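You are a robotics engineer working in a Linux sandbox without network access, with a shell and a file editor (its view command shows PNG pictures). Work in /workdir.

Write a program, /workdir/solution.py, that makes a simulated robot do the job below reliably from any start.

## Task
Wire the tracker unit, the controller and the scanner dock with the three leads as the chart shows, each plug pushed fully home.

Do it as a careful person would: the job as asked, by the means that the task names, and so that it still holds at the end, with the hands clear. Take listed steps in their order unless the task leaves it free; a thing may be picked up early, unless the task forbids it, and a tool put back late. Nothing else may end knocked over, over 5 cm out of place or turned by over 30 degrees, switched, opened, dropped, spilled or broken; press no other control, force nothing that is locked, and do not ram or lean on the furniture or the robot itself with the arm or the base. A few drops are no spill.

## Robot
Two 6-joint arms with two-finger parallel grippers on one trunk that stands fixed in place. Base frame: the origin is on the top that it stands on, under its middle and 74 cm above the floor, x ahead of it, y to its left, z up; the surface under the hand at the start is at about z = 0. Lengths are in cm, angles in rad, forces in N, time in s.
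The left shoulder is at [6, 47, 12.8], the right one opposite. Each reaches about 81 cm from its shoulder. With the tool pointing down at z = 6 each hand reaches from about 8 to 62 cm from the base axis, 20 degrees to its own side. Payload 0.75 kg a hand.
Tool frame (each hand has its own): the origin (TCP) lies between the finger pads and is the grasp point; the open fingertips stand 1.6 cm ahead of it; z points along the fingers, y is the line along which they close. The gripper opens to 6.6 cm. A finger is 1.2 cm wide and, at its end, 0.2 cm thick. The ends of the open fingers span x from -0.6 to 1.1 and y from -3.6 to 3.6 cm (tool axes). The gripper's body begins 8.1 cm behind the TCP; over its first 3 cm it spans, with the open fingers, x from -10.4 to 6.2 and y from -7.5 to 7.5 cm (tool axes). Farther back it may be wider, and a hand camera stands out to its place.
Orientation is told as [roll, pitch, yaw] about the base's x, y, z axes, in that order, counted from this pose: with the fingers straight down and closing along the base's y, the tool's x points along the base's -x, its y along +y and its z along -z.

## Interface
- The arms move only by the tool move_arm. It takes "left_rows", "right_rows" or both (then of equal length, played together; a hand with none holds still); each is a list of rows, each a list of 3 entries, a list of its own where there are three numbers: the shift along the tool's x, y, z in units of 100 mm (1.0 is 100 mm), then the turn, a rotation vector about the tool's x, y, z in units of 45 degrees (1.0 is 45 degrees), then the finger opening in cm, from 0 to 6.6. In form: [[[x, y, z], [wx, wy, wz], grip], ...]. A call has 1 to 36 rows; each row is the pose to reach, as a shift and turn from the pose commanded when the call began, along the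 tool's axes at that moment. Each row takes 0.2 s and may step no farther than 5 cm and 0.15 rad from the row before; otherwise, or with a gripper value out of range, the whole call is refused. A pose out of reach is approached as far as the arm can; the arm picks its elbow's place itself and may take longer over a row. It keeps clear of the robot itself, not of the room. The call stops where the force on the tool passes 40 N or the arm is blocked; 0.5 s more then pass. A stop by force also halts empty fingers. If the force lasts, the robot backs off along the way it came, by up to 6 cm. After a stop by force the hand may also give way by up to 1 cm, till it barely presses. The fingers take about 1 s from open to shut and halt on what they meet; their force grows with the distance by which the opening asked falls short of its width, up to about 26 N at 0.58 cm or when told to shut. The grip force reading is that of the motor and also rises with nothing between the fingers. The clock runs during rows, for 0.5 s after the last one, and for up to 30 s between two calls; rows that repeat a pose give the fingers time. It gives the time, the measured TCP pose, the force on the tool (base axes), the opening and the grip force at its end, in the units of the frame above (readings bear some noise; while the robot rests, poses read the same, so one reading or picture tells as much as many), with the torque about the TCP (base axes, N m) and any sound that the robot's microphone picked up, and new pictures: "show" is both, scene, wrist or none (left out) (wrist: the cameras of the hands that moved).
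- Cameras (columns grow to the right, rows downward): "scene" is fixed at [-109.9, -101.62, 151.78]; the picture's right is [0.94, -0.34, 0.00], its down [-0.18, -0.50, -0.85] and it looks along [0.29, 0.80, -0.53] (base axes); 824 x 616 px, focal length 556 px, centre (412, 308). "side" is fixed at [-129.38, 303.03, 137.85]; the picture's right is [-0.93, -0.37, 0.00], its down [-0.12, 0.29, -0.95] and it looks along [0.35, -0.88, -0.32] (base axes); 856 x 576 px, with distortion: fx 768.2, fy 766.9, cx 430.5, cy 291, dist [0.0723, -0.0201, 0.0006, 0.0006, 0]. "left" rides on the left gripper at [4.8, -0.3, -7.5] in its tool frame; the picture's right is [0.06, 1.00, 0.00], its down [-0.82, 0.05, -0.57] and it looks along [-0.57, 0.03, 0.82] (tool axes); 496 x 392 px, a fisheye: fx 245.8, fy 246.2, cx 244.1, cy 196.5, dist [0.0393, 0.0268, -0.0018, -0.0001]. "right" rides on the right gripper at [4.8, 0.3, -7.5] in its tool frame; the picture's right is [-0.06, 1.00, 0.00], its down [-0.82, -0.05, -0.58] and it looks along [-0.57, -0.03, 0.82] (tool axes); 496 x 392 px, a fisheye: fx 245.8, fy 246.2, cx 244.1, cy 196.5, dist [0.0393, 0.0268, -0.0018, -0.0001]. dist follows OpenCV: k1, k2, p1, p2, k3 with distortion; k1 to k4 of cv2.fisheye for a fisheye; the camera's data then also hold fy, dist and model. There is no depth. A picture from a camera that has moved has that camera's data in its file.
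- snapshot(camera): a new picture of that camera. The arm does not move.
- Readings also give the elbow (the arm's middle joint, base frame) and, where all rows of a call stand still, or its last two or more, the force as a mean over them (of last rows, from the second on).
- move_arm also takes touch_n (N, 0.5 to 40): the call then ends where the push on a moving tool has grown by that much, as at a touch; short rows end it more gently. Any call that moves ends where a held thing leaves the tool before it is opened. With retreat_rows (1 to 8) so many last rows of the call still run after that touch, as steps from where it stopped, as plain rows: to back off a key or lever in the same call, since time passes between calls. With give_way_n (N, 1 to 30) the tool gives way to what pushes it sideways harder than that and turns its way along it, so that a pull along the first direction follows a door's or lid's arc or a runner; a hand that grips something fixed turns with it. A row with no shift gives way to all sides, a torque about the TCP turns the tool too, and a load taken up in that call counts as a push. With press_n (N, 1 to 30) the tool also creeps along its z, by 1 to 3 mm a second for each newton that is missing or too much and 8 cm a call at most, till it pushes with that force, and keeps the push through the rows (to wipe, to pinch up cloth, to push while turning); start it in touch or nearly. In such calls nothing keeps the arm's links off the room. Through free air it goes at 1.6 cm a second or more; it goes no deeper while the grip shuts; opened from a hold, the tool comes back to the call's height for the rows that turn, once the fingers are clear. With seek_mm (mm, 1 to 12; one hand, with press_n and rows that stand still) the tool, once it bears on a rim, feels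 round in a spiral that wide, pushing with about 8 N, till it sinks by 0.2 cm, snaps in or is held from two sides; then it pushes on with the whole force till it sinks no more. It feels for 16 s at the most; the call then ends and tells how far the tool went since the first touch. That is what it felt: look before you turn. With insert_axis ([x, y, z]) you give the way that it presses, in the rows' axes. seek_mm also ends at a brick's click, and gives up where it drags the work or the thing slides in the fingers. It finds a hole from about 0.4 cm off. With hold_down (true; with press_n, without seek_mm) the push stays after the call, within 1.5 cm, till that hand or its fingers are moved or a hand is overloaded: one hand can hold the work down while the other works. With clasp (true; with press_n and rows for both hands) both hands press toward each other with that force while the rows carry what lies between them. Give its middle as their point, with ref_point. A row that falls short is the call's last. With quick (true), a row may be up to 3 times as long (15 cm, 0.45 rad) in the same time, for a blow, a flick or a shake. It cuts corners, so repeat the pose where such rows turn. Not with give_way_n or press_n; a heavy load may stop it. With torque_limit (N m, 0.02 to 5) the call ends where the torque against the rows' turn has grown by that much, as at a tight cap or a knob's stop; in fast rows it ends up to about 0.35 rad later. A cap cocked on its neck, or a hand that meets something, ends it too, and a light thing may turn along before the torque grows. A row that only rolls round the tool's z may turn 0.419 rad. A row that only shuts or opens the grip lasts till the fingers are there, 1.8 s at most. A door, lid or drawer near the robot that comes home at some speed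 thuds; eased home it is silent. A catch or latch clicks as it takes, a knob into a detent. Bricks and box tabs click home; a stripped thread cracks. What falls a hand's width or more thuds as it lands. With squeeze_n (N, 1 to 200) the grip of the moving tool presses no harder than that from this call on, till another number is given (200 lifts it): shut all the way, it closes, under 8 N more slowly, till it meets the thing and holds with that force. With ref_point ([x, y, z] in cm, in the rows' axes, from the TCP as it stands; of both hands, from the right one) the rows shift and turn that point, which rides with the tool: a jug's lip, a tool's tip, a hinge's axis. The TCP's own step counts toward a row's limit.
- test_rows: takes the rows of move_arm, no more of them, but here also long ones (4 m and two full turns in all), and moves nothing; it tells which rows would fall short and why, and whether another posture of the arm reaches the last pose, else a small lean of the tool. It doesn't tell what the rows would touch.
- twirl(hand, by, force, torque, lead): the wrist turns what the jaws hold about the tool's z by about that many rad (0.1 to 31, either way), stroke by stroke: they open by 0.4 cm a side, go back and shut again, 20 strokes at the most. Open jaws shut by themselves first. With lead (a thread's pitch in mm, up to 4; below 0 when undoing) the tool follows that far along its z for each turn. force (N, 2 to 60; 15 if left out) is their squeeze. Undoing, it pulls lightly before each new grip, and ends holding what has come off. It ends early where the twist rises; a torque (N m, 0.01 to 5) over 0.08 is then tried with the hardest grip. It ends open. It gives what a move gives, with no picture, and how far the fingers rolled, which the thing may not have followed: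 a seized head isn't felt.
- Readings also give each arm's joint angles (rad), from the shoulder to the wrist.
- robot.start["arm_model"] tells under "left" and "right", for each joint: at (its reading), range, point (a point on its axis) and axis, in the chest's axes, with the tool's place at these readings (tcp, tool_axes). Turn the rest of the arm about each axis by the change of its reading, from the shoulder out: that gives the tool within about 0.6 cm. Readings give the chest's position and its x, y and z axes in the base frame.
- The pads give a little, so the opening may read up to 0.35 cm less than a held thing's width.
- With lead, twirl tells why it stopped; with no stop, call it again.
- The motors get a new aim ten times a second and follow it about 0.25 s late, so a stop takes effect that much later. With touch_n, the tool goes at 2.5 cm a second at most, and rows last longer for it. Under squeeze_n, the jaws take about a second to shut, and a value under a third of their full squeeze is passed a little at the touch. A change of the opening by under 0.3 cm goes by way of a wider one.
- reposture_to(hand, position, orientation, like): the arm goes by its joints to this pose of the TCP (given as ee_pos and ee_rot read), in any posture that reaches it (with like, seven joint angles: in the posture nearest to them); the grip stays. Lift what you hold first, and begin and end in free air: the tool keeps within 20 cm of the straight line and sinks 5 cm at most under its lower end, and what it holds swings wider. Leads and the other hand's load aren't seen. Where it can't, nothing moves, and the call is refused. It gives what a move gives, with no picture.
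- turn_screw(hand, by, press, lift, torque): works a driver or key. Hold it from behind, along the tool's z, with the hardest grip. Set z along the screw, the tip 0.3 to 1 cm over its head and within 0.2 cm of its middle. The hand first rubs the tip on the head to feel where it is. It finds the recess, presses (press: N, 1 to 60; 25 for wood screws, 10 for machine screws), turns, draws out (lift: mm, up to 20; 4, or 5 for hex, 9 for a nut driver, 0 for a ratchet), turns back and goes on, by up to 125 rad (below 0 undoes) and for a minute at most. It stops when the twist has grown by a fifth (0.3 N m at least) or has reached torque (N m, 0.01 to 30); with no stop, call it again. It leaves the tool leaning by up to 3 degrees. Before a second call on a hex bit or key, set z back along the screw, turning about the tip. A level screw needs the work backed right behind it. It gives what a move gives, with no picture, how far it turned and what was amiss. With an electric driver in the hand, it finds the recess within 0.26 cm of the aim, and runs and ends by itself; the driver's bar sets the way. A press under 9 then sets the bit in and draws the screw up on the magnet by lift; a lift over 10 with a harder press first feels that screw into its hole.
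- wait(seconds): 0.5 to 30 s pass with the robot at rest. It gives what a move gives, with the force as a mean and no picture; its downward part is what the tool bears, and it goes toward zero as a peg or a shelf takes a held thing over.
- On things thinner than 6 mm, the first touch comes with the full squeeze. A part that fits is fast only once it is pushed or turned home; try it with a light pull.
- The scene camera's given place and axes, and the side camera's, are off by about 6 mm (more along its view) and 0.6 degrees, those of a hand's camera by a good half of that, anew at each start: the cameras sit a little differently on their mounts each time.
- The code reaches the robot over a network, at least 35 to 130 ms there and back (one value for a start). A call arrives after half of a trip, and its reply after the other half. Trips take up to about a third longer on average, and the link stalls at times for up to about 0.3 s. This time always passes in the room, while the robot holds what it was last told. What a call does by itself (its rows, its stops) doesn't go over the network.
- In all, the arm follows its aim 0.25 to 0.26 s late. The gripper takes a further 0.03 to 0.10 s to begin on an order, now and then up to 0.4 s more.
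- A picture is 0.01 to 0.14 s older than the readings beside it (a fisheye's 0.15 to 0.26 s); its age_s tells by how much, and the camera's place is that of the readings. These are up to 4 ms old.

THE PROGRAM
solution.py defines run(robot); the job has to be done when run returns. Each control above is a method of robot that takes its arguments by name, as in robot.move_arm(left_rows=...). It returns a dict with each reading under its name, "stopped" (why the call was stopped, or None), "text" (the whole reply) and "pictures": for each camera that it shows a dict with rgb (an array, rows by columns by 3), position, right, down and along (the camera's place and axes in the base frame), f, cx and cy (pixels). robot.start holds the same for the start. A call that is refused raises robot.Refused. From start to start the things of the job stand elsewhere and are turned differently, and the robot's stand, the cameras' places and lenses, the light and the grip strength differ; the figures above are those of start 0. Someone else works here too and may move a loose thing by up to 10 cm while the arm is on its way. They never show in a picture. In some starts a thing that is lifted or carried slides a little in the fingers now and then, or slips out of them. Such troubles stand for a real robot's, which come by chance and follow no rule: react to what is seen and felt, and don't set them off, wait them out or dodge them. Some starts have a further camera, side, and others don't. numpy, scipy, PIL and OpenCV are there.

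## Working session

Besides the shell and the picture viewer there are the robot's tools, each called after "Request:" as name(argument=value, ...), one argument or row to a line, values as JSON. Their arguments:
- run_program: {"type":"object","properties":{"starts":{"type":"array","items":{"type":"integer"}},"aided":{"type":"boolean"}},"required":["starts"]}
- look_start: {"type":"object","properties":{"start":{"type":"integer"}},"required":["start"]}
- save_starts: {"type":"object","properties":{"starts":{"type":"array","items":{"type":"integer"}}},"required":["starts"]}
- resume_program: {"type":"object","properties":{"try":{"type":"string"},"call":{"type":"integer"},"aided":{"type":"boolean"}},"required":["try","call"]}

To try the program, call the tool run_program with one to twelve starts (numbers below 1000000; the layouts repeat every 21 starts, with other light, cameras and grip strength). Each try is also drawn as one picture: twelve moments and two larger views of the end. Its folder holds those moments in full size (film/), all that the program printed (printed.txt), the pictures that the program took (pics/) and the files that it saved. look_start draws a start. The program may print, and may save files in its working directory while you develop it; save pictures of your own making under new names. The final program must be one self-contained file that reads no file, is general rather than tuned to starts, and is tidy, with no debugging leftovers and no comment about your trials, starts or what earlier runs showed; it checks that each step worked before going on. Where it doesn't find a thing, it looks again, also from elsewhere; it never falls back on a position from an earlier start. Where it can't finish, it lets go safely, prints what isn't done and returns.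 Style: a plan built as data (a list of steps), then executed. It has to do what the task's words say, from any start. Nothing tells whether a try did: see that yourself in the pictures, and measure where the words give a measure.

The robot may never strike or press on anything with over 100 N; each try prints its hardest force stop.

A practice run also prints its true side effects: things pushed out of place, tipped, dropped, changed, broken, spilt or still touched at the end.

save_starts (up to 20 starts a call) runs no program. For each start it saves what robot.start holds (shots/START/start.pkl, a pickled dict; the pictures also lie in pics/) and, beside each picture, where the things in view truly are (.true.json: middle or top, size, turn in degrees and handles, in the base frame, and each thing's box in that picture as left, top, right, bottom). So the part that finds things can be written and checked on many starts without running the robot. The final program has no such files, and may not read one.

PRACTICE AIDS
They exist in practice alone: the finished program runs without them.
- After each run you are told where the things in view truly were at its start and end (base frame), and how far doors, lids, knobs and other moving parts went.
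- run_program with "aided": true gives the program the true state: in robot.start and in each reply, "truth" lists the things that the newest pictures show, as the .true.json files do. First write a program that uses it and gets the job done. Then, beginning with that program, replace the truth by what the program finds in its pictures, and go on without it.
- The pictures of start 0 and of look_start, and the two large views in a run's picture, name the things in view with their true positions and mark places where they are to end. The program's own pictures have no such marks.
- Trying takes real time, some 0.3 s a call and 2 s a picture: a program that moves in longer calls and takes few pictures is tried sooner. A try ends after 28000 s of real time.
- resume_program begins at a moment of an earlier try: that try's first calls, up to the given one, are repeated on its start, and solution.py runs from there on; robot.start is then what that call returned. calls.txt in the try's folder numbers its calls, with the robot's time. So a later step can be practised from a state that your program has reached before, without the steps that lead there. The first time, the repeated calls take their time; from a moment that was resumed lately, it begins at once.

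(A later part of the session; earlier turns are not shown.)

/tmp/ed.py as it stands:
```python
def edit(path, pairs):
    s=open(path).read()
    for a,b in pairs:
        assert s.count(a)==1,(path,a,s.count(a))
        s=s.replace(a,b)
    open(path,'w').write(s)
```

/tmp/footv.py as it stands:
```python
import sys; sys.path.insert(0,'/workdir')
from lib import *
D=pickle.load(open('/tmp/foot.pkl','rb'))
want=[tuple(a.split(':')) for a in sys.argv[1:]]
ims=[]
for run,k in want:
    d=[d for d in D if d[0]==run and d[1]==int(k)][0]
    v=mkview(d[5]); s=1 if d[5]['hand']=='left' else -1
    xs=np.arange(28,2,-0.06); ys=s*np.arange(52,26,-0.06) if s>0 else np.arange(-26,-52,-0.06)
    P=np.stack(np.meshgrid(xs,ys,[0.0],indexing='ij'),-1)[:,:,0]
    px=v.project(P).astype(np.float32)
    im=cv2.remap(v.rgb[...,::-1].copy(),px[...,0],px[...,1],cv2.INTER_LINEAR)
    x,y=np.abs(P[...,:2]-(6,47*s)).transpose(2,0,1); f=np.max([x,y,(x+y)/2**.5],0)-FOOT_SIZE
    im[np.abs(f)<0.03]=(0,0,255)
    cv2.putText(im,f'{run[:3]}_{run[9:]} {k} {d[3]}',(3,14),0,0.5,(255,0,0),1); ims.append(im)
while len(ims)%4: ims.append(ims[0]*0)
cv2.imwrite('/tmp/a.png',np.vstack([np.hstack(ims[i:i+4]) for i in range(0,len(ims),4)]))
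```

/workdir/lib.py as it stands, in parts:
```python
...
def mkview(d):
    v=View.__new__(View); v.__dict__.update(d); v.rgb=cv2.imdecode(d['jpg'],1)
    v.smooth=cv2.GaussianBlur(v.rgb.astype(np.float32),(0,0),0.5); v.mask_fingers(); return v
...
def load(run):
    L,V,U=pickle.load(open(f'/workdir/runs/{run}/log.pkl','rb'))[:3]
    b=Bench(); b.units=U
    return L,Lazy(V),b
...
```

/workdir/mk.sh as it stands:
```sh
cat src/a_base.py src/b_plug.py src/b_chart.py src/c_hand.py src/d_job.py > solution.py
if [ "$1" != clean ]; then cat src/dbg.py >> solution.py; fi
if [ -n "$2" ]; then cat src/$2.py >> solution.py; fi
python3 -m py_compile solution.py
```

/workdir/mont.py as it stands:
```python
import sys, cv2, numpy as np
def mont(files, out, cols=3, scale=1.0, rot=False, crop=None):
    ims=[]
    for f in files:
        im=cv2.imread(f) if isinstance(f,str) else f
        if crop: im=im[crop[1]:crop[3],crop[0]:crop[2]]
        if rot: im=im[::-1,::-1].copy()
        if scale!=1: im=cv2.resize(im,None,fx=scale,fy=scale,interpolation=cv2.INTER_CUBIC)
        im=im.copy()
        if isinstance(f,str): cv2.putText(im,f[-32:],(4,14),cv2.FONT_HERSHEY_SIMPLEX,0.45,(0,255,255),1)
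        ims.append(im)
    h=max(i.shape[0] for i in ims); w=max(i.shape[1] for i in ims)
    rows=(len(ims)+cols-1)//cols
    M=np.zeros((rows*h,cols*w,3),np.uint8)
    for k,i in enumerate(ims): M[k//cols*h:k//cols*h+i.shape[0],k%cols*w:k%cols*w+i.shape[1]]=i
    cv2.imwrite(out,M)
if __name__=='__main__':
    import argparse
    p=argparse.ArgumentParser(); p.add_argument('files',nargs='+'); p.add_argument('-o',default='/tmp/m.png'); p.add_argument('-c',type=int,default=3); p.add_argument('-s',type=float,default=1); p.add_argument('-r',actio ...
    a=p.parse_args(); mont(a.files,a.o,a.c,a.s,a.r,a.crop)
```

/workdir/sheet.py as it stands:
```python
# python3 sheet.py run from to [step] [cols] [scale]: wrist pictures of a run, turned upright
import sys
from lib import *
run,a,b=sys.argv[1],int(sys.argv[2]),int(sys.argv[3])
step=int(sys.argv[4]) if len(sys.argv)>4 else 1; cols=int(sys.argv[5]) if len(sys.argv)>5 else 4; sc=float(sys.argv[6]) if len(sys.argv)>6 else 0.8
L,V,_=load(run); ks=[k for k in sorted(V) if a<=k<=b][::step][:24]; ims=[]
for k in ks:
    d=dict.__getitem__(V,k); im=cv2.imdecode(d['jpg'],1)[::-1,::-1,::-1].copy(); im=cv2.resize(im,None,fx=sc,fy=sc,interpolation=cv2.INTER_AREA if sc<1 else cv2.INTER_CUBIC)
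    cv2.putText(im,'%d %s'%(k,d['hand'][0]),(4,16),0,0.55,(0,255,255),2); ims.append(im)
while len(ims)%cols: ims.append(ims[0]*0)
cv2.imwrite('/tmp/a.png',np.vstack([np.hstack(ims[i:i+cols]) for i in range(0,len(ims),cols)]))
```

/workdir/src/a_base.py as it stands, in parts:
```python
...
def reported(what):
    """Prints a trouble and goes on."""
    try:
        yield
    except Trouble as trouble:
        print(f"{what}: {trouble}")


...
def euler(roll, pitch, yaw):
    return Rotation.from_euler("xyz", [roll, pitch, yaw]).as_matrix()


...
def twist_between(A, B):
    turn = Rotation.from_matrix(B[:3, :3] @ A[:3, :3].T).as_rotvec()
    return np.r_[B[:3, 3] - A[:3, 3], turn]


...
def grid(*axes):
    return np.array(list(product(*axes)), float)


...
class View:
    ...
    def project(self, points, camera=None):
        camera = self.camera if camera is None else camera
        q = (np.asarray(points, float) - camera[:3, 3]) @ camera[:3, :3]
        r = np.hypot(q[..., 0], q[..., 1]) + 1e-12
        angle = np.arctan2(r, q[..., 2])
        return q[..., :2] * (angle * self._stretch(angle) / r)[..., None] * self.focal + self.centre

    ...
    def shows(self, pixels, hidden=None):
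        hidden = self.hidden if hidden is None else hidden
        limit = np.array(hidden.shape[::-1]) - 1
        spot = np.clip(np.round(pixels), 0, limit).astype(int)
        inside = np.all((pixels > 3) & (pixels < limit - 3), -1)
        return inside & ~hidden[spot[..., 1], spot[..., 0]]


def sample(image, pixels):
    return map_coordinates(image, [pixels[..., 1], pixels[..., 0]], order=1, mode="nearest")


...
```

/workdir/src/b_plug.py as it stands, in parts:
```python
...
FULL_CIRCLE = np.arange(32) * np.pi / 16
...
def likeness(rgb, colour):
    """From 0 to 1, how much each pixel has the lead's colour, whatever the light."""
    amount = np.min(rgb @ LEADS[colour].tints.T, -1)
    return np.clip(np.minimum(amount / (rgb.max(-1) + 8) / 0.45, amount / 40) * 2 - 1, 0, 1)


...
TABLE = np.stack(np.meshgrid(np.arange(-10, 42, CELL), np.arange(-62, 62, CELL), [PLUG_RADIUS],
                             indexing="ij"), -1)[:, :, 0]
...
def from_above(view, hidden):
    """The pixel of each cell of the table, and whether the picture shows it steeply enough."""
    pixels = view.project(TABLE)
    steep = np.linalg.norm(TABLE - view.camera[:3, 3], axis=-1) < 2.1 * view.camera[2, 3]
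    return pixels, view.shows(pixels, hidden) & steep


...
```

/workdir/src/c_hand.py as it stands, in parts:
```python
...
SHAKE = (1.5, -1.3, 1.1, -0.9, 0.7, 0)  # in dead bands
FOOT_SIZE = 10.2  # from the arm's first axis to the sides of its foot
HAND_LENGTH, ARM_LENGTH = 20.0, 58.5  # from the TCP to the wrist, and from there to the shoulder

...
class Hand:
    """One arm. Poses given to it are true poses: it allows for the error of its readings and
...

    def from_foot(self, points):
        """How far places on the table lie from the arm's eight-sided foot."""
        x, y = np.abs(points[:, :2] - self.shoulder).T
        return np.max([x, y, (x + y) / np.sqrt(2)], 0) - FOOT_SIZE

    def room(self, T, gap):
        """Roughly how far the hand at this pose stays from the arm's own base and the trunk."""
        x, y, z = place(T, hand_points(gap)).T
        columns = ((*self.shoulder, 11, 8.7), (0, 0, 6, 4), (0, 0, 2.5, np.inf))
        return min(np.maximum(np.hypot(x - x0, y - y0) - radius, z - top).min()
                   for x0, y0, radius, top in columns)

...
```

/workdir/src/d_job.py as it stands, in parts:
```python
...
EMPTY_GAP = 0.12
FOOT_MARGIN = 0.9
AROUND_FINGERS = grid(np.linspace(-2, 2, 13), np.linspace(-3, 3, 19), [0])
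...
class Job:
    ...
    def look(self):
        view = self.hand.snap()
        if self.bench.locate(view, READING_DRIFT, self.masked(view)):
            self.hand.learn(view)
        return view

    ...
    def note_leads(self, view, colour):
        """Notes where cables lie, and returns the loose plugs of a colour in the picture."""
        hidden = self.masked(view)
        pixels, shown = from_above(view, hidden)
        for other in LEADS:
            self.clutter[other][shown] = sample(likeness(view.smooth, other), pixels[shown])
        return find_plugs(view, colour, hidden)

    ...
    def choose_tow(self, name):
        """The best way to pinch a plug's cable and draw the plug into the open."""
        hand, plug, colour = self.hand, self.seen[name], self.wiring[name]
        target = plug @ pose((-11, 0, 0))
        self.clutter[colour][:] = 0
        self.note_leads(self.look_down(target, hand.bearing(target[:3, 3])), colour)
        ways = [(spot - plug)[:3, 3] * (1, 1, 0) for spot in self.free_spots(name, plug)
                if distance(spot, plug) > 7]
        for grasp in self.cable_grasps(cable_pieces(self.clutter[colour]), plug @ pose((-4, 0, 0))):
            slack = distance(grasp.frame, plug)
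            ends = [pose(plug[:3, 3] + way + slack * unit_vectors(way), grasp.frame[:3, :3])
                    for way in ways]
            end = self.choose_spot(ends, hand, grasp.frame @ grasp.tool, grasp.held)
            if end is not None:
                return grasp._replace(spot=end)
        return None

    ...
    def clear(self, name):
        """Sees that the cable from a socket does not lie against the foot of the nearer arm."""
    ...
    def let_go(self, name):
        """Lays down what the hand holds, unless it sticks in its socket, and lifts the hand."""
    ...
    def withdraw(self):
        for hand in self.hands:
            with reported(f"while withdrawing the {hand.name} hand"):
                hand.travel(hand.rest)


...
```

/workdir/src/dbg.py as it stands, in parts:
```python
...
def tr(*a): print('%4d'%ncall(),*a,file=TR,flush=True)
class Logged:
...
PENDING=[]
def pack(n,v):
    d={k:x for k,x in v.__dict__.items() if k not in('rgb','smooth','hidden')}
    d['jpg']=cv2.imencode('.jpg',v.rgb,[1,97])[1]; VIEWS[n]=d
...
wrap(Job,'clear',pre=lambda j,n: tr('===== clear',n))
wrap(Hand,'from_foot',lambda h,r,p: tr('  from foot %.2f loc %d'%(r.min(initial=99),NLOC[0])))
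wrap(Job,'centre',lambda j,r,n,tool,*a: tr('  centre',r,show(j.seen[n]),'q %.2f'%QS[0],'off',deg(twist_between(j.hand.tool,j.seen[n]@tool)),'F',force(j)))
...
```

View /workdir/runs/030_start69/foot.png

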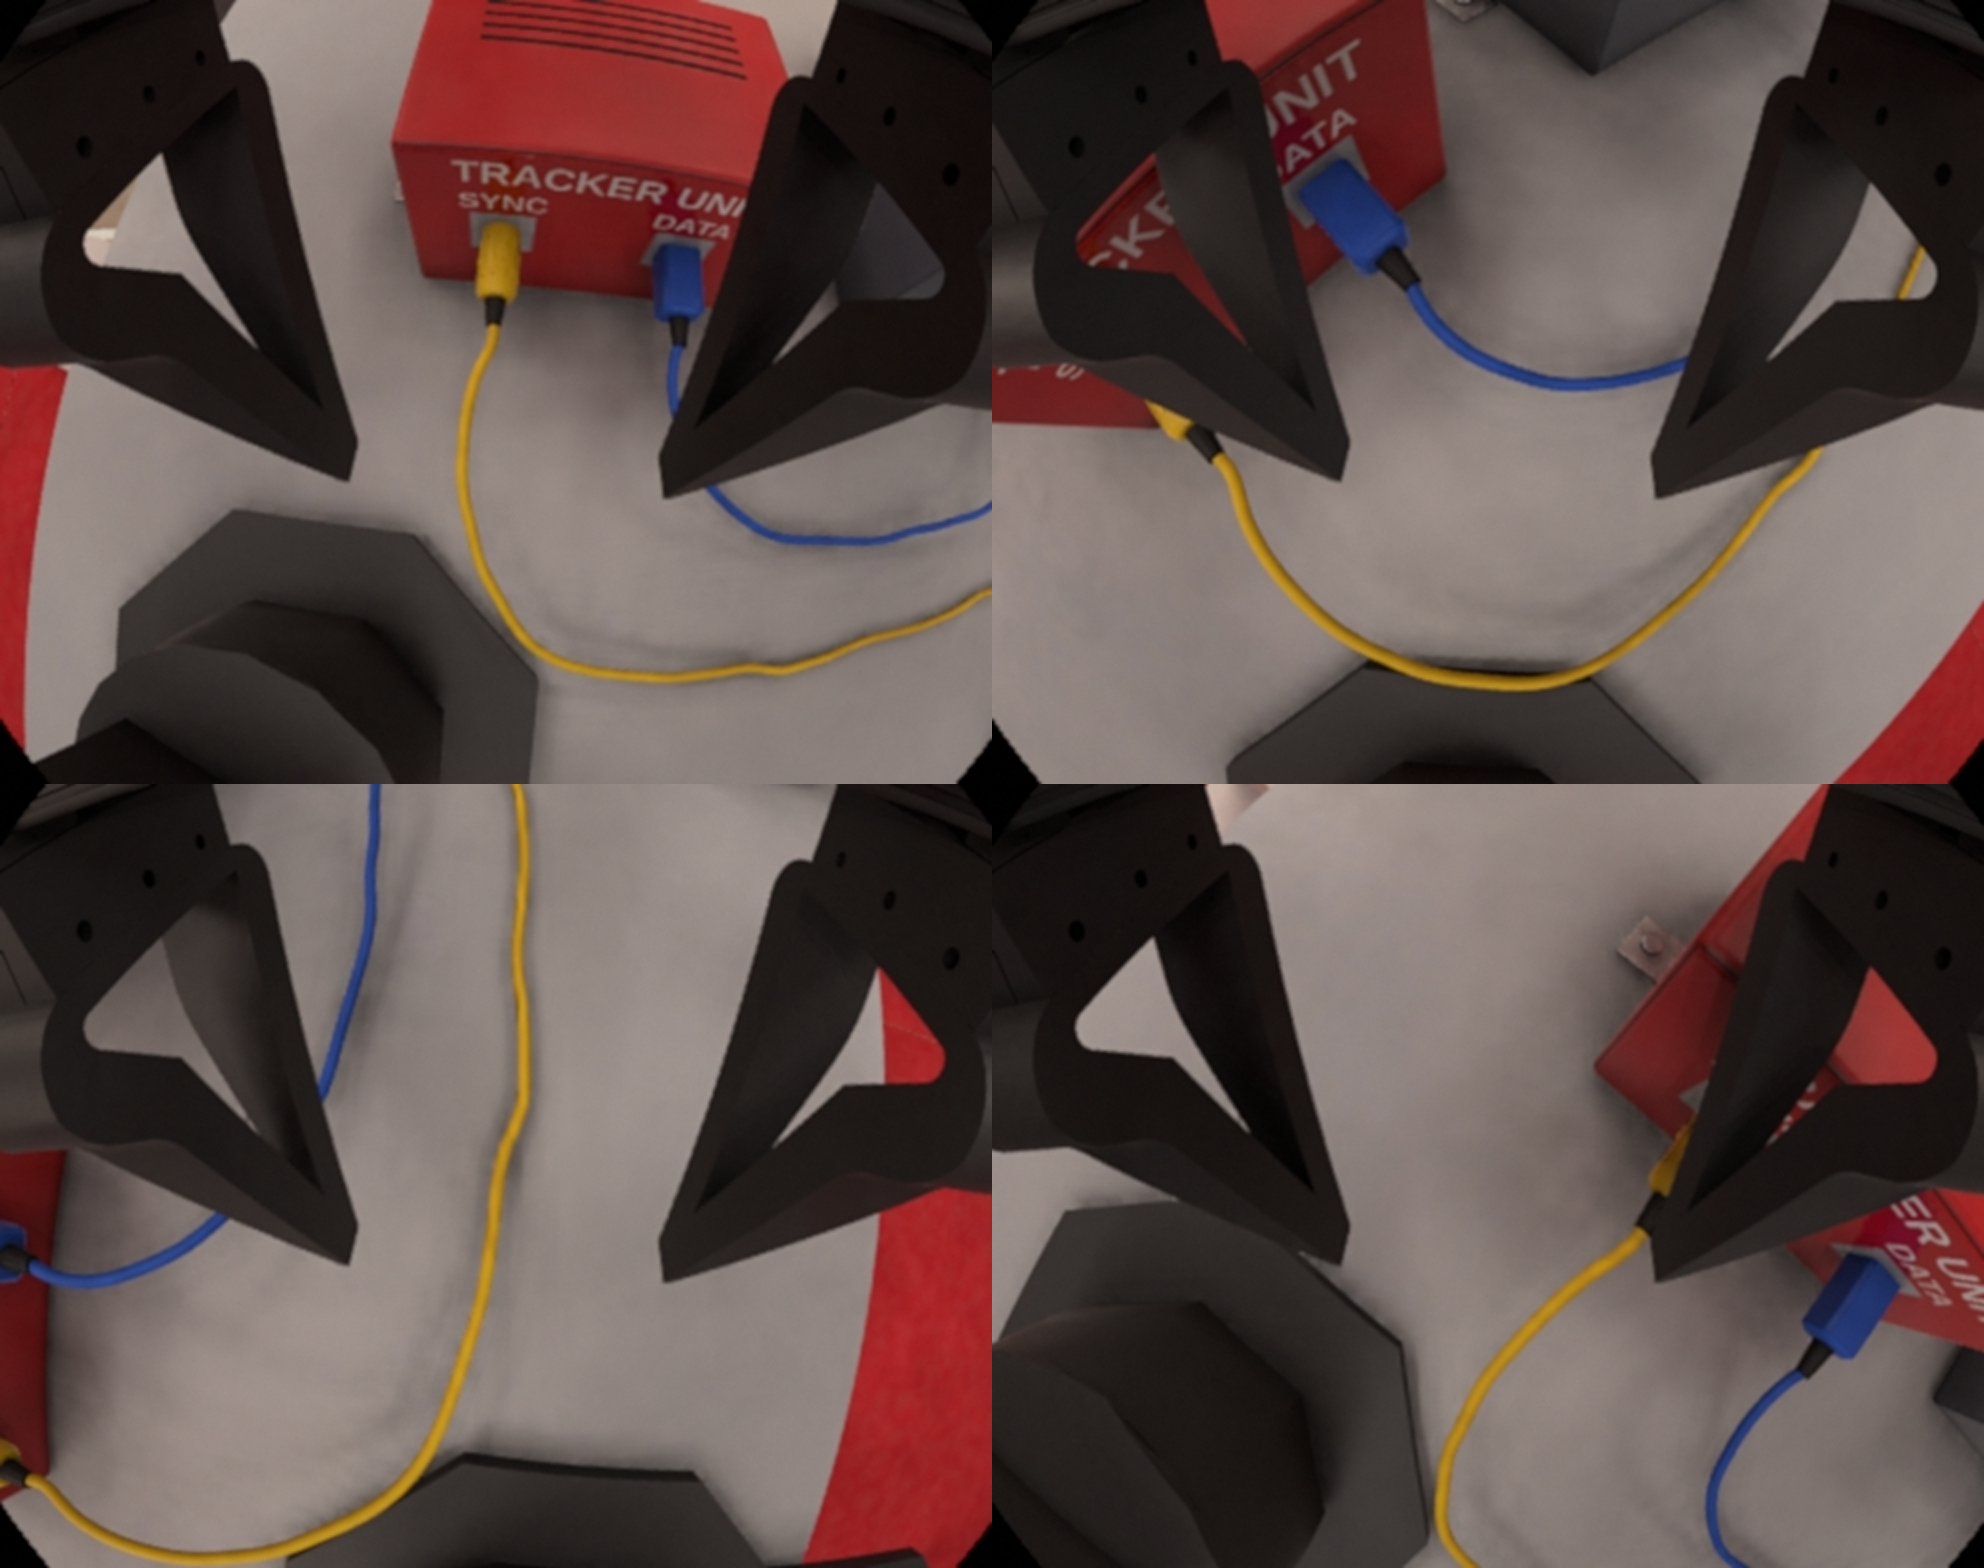

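```bash
cd /workdir; cat > /tmp/x.py <<'E'
import sys; sys.path.insert(0,'/workdir')
from lib import *
L,V,b=load('028_start69')
U={k:v.tolist() for k,v in b.units.items()}
M={V[k].hand:V[k].mount.tolist() for k in (461,464)}
E={h:[(d['read'].tolist(),twist_between(d['read'],d['tool']).tolist()) for k,d in dict.items(V) if d['hand']==h and k>440] for h in ('left','right')}
open('/workdir/src/exp14.py','w').write(f'''
FOOT_MARGIN=2.3
def run(robot):
    robot=Logged(robot)
    j=Job(robot); j.bench.units={{k:np.array(v) for k,v in {U}.items()}}
    for h in j.hands:
        h.mount=np.array({M}[h.name]); h.errors=[(np.array(a),np.array(b)) for a,b in {E}[h.name]]
    j.wiring=dict(SYNC='yellow',TRIGGER='yellow',DATA='blue',CAMERA='blue',SENSOR='green',POWER='green'); j.bench.plugged=dict(j.wiring)
    with reported('x'): j.clear('SYNC')
    j.withdraw()
    while PENDING: pack(*PENDING.pop(0))
    pickle.dump((LOG,VIEWS,JOB[0].bench.units),open('log.pkl','wb'))
''')
E
python3 /tmp/x.py; sh mk.sh dbg exp14
```

```text
(no output)
```

Request:
resume_program(
  try="028_start69",
  call=486,
)

```text
start 69: the program ran to its end; ended at 727 s after 20 calls; force stops 0; side effects: yellow lead is still touched; picture: runs/031_start69/film.png
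truly, at the start (base frame, cm): blue lead middle [2.7, 21.8, 0.4]; blue plug middle [14.7, 30.4, 0.8], turned -109.0 degrees; blue plug middle [6.8, 7.6, 0.8], turned -109.0 degrees; green lead middle [5.9, -12.9, 0.4]; green plug middle [14.8, -2.5, 0.8], turned -99.0 degrees; green plug middle [13.5, -25.6, 0.8], turned -100.0 degrees; yellow lead middle [8.0, 13.1, 0.3]; yellow plug middle [24.5, 49.5, 0.8], turned -91.0 degrees; yellow plug middle [22.9, -24.5, 0.8], turned -94.0 degrees; wiring chart middle [56.4, 8.5, 13.3], turned -90.0 degrees
truly, at the end (base frame, cm): blue lead middle [19.0, 20.5, 2.6]; blue plug middle [27.0, 32.5, 4.9], turned -90.0 degrees; blue plug middle [27.0, 8.5, 5.0], turned -90.0 degrees; green lead middle [17.5, -13.9, 3.1]; green plug middle [26.9, -5.5, 5.0], turned -91.0 degrees; green plug middle [26.8, -22.5, 4.9], turned -89.0 degrees; yellow lead middle [16.9, 6.3, 2.8]; yellow plug middle [27.9, 40.0, 5.0], turned -90.0 degrees; yellow plug middle [27.9, -30.0, 5.0], turned -90.0 degrees; lead carton middle [59.0, -37.0, 3.5], turned -96.0 degrees
x: the fingers closed on nothing
```

```bash
cd /workdir; cat runs/031_start69/trace.txt; python3 sheet.py 031_start69 0 30 1 3 1.3
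```

```text
   0 ===== clear SYNC
   3   from foot 1.29 loc 52
   7  PULL contact [13.14 37.18  0.8 ]
   7  TOW () left [ 10.94  33.02   1.97   0.   -17.19  82.68] along 0.0 open 4.0 room 1.4 [11.69 27.65 82.68]
```

View /tmp/a.png

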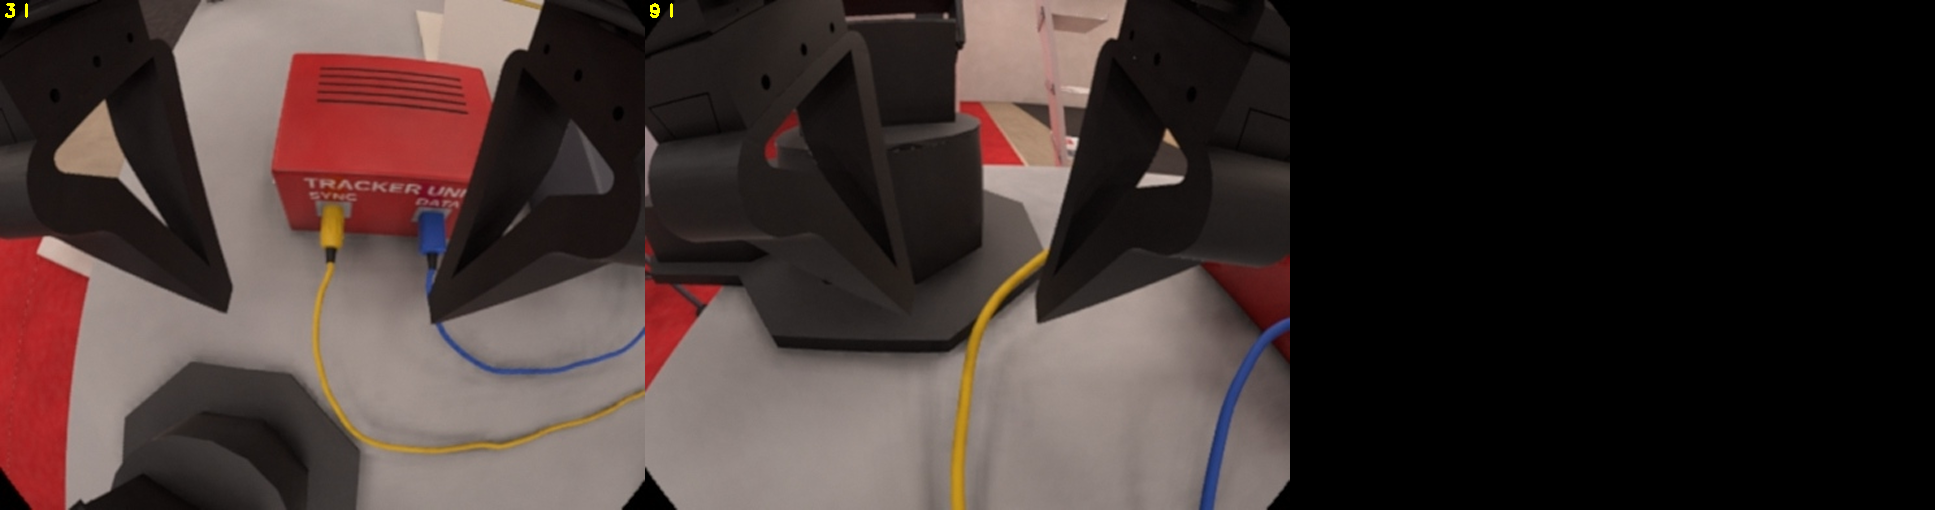

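```bash
cd /workdir; python3 - <<'E'
s=open('src/exp14.py').read()
s=s.replace("    with reported('x'): j.clear('SYNC')\n","""    for k in range(4):
        try: j.clear('SYNC'); break
        except Trouble as t: print(t); j.let_go('SYNC')
""")
open('src/exp14.py','w').write(s)
E
sh mk.sh dbg exp14
```

```text
(no output)
```

Request:
resume_program(
  try="028_start69",
  call=486,
)

```text
start 69: the program ran to its end; ended at 782 s after 64 calls; force stops 0; side effects: none; picture: runs/032_start69/film.png
truly, at the start (base frame, cm): blue lead middle [2.7, 21.8, 0.4]; blue plug middle [14.7, 30.4, 0.8], turned -109.0 degrees; blue plug middle [6.8, 7.6, 0.8], turned -109.0 degrees; green lead middle [5.9, -12.9, 0.4]; green plug middle [14.8, -2.5, 0.8], turned -99.0 degrees; green plug middle [13.5, -25.6, 0.8], turned -100.0 degrees; yellow lead middle [8.0, 13.1, 0.3]; yellow plug middle [24.5, 49.5, 0.8], turned -91.0 degrees; yellow plug middle [22.9, -24.5, 0.8], turned -94.0 degrees; wiring chart middle [56.4, 8.5, 13.3], turned -90.0 degrees
truly, at the end (base frame, cm): blue lead middle [19.0, 20.5, 2.6]; blue plug middle [27.0, 32.5, 4.9], turned -90.0 degrees; blue plug middle [27.0, 8.5, 5.0], turned -90.0 degrees; green lead middle [17.5, -13.9, 3.1]; green plug middle [26.9, -5.5, 5.0], turned -91.0 degrees; green plug middle [26.8, -22.5, 4.9], turned -89.0 degrees; yellow lead middle [16.5, 5.0, 2.4]; yellow plug middle [27.9, 40.0, 5.0], turned -89.0 degrees; yellow plug middle [27.9, -30.0, 5.0], turned -90.0 degrees; lead carton middle [59.0, -37.0, 3.5], turned -96.0 degrees
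the fingers closed on nothing
```

```bash
cd /workdir; cat runs/032_start69/trace.txt; python3 sheet.py 032_start69 0 70 1 4 1
```

```text
   0 ===== clear SYNC
   3   from foot 1.29 loc 51
   8  PULL contact [13.15 37.2   0.8 ]
   8  TOW () left [ 11.04  33.64   1.92   0.   -31.51  78.45] along 0.0 open 4.0 room 1.4 [  11.85   28.78 -101.55]
  20 ===== let_go SYNC <run_path>.Trouble: the fingers closed on nothing
  22 ===== clear SYNC
  24   from foot 1.29 loc 52
  38  PULL contact [13.19 37.28  0.8 ]
  38  TOW () left [ 10.73  29.09   1.89  -0.     5.73 -86.99] along 0.0 open 4.0 room 1.7 [11.3  23.25 93.01]
  50   pinch 0.24 [ 11.05  29.04   1.6   -0.14   5.64 -86.53] [ 0.07 -0.94  0.02]
  60   laid [  9.56  22.    14.22  -1.98   3.51 -88.41] [-0.39 -0.09 -2.5 ]
  62   from foot 3.77 loc 51
```

View /tmp/a.png

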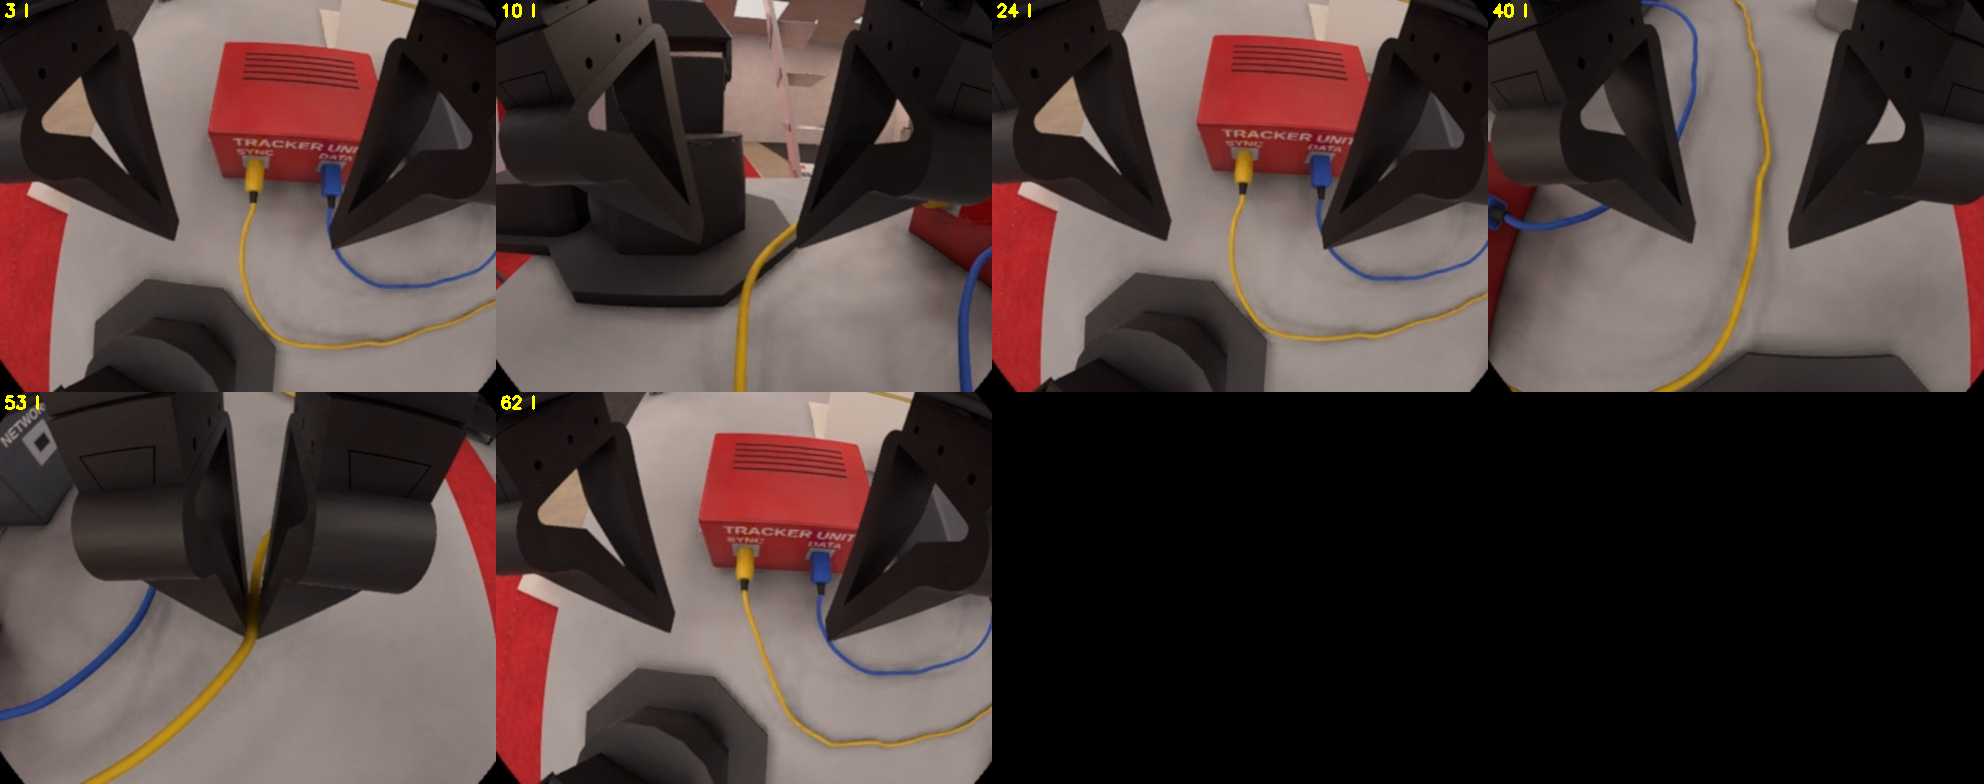

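```bash
cd /workdir; python3 /tmp/footv.py 024_start26:395 025_start62:357 028_start83:372 028_start60:2322 023_start20:207 025_start48:483 027_start42:455 028_start90:501 024_start41:451 025_start36:589 027_start69:1026 024_start28:425
```

```text
(no output)
```

View /tmp/a.png

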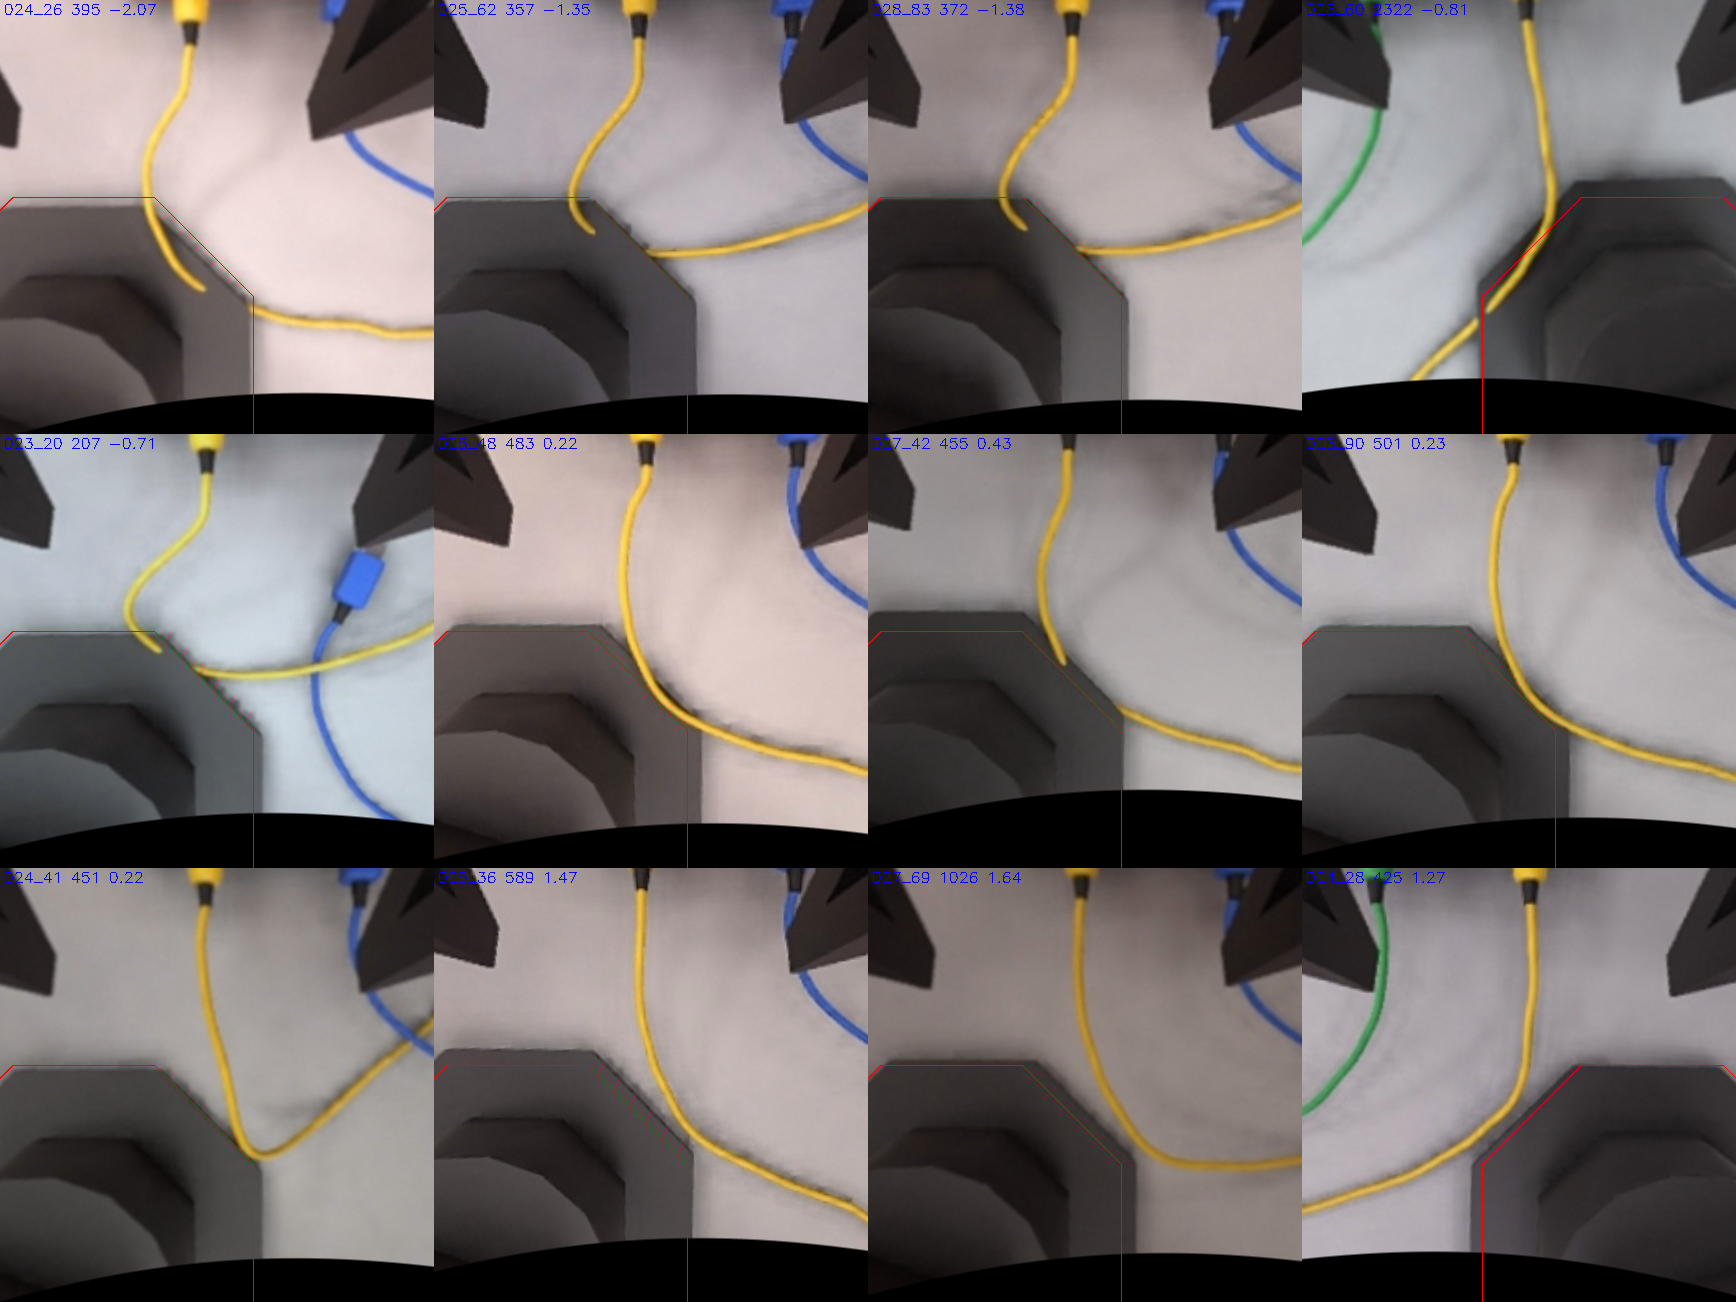

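```bash
cd /workdir; cat > /tmp/e1.py <<'E'
from ed import edit
edit('src/c_hand.py',[
('''FOOT_SIZE = 10.2  # from the arm's first axis to the sides of its foot
''','''FOOT_RADIUS, FOOT_HEIGHT = 11.04, 0.8  # of the corners of the plate that an arm stands on
'''),
('''    def from_foot(self, points):
        """How far places on the table lie from the arm's eight-sided foot."""
        x, y = np.abs(points[:, :2] - self.shoulder).T
        return np.max([x, y, (x + y) / np.sqrt(2)], 0) - FOOT_SIZE
''','''    def from_foot(self, view, points):
        """How far places lie outside the circle round the arm's eight-sided foot in a picture."""
        middles = grid(*(at + np.arange(-2.5, 2.51, 0.1) for at in self.shoulder), [FOOT_HEIGHT])
        side = grid([FOOT_RADIUS * np.cos(np.pi / 8)], np.linspace(-3.5, 3.5, 8), [0])
        outline = np.concatenate([side @ euler(0, 0, turn) for turn in FULL_CIRCLE[::4]])
        inner, outer = (view.project(middles[:, None] + k * outline) for k in (0.975, 1.025))
        light = np.log(view.smooth.max(2) + 10)
        step = np.clip(sample(light, outer) - sample(light, inner), -0.8, 0.8)
        middle = middles[np.argmax(np.sum(step * view.shows(inner) * view.shows(outer), 1))]
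        return np.linalg.norm((points - middle)[:, :2], axis=1) - FOOT_RADIUS
'''),
('''        columns = ((*self.shoulder, 11, 8.7), (0, 0, 6, 4), (0, 0, 2.5, np.inf))
''','''        columns = ((*self.shoulder, FOOT_RADIUS, 8.7), (0, 0, 6, 4), (0, 0, 2.5, np.inf))
'''),
])
E
PYTHONPATH=/tmp python3 /tmp/e1.py; cat > /tmp/foot3.py <<'E'
import sys; sys.path.insert(0,'/workdir')
from lib import *
D=pickle.load(open('/tmp/foot.pkl','rb'))
R=[]
for i,d in enumerate(D):
    if d[2]=='DATA': continue
    v=mkview(d[5]); s=1 if d[5]['hand']=='left' else -1; h=Hand.__new__(Hand); h.shoulder=np.array([6.01,47*s+0.02])
    px,shown=from_above(v,v.hidden); colour='yellow' if d[2] in('SYNC','TRIGGER') else 'green'
    cable=TABLE[(sample(likeness(v.smooth,colour),px)*shown)>0.5]
    f=np.sort(h.from_foot(v,cable))
    last=not any(e[0]==d[0] and e[2]==d[2] for e in D[i+1:])
    R.append((d[:4],f[2] if len(f)>2 else 99,'END' if last else ''))
for r in sorted(R,key=lambda r:r[1])[:80]: print(*r[0],round(r[1],2),r[2])
E
python3 /tmp/foot3.py
```

```text
024_start26 395 SYNC -2.07 -2.61 
024_start26 413 SYNC -2.07 -2.61 
028_start60 2322 TRIGGER -0.81 -2.24 
028_start60 2341 TRIGGER -0.81 -2.24 
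025_start62 357 SYNC -1.35 -1.85 
028_start83 372 SYNC -1.38 -1.77 
025_start48 483 SYNC 0.22 -1.56 
027_start42 455 SYNC 0.43 -1.22 
024_start27 495 SYNC 0.25 -1.18 
028_start90 501 SYNC 0.23 -1.14 
023_start20 207 SYNC -0.71 -1.1 
024_start26 438 SYNC -0.83 -1.08 
025_start37 371 SYNC -0.13 -0.92 
028_start89 379 SYNC -0.84 -0.87 
024_start27 522 SYNC 0.78 -0.79 
027_start68 413 SYNC -0.67 -0.78 
027_start68 439 SYNC -0.49 -0.78 
024_start21 496 SYNC 0.94 -0.78 END
024_start41 441 SYNC 0.22 -0.69 
024_start41 446 SYNC 0.22 -0.69 
024_start27 548 SYNC 0.96 -0.65 END
024_start41 451 SYNC 0.22 -0.64 END
024_start41 436 SYNC 0.22 -0.6 
028_start60 2381 TRIGGER 0.96 -0.57 END
024_start41 431 SYNC 0.22 -0.55 
025_start47 391 SYNC -0.12 -0.4 
027_start68 464 SYNC -0.14 -0.38 
027_start57 548 SYNC 1.29 -0.23 END
028_start89 504 SYNC -0.31 -0.2 
028_start89 405 SYNC 0.05 -0.18 
027_start68 513 SYNC 0.04 -0.15 
024_start28 425 TRIGGER 1.27 -0.13 END
027_start68 486 SYNC 0.22 -0.08 
028_start69 461 SYNC 1.47 -0.03 END
025_start36 589 SYNC 1.47 -0.02 END
028_start89 477 SYNC -0.13 -0.02 
027_start68 540 SYNC 0.39 0.12 
028_start89 429 SYNC 0.22 0.19 
028_start83 401 SYNC 1.28 0.25 END
027_start69 1026 SYNC 1.64 0.25 END
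025_start39 421 TRIGGER 1.79 0.34 END
024_start26 462 SYNC 0.94 0.39 END
025_start37 395 SYNC 1.46 0.4 END
025_start62 388 SYNC 1.47 0.41 END
028_start58 465 SYNC 1.46 0.47 END
028_start55 478 TRIGGER 1.28 0.47 END
028_start89 455 SYNC 0.4 0.49 
024_start22 435 SYNC 1.47 0.59 END
023_start20 228 SYNC 1.64 0.7 
028_start90 529 SYNC 2.17 0.71 END
024_start38 556 TRIGGER 1.64 0.72 END
025_start34 431 TRIGGER 1.47 0.73 END
025_start47 417 SYNC 0.76 0.83 
028_start56 472 SYNC 1.63 0.87 END
023_start13 187 TRIGGER 1.62 0.91 
028_start89 532 SYNC 0.75 0.92 END
027_start43 495 SYNC 1.81 0.99 END
027_start51 504 SYNC 1.3 1.04 END
027_start49 390 TRIGGER 2.51 1.04 END
025_start48 511 SYNC 2.29 1.06 END
027_start68 571 SYNC 1.45 1.08 END
027_start44 431 TRIGGER 1.47 1.22 END
028_start54 476 SYNC 1.81 1.24 END
028_start61 433 TRIGGER 1.97 1.31 END
027_start42 480 SYNC 3.26 1.42 END
028_start59 558 TRIGGER 2.36 1.46 END
025_start33 503 SYNC 2.0 1.47 END
024_start30 493 SYNC 1.99 1.51 END
027_start69 489 SYNC 2.88 1.52 
025_start47 454 SYNC 1.47 1.6 END
025_start40 425 TRIGGER 2.0 1.6 END
024_start24 508 SYNC 1.62 1.68 END
025_start35 450 SYNC 2.71 1.75 END
024_start25 479 SYNC 2.53 1.82 END
024_start23 483 TRIGGER 2.0 1.88 END
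027_start45 490 SYNC 1.83 1.94 END
027_start46 469 SYNC 2.51 1.94 END
023_start20 254 SYNC 2.87 1.97 
025_start31 378 SYNC 3.07 2.04 END
023_start13 209 TRIGGER 3.04 2.11 END
```

```bash
cd /workdir; cat > /tmp/e1.py <<'E'
from ed import edit
edit('src/d_job.py',[
('FOOT_MARGIN = 0.9','FOOT_MARGIN = 0.35'),
('''            self.clutter[colour][:] = 0
            self.note_leads(self.look(), colour)
            cable = TABLE[self.clutter[colour] > 0.5]
            near = cable[hand.from_foot(cable) < FOOT_MARGIN]
''','''            self.clutter[colour][:] = 0
            view = self.look()
            self.note_leads(view, colour)
            cable = TABLE[self.clutter[colour] > 0.5]
            near = cable[hand.from_foot(view, cable) < FOOT_MARGIN]
''')])
edit('src/dbg.py',[("lambda h,r,p: tr('  from foot","lambda h,r,v,p: tr('  from foot")])
E
PYTHONPATH=/tmp python3 /tmp/e1.py; sh mk.sh; grep -n FOOT_SIZE solution.py; awk 'length>100' src/[a-d]_*.py
```

```text
(no output)
```

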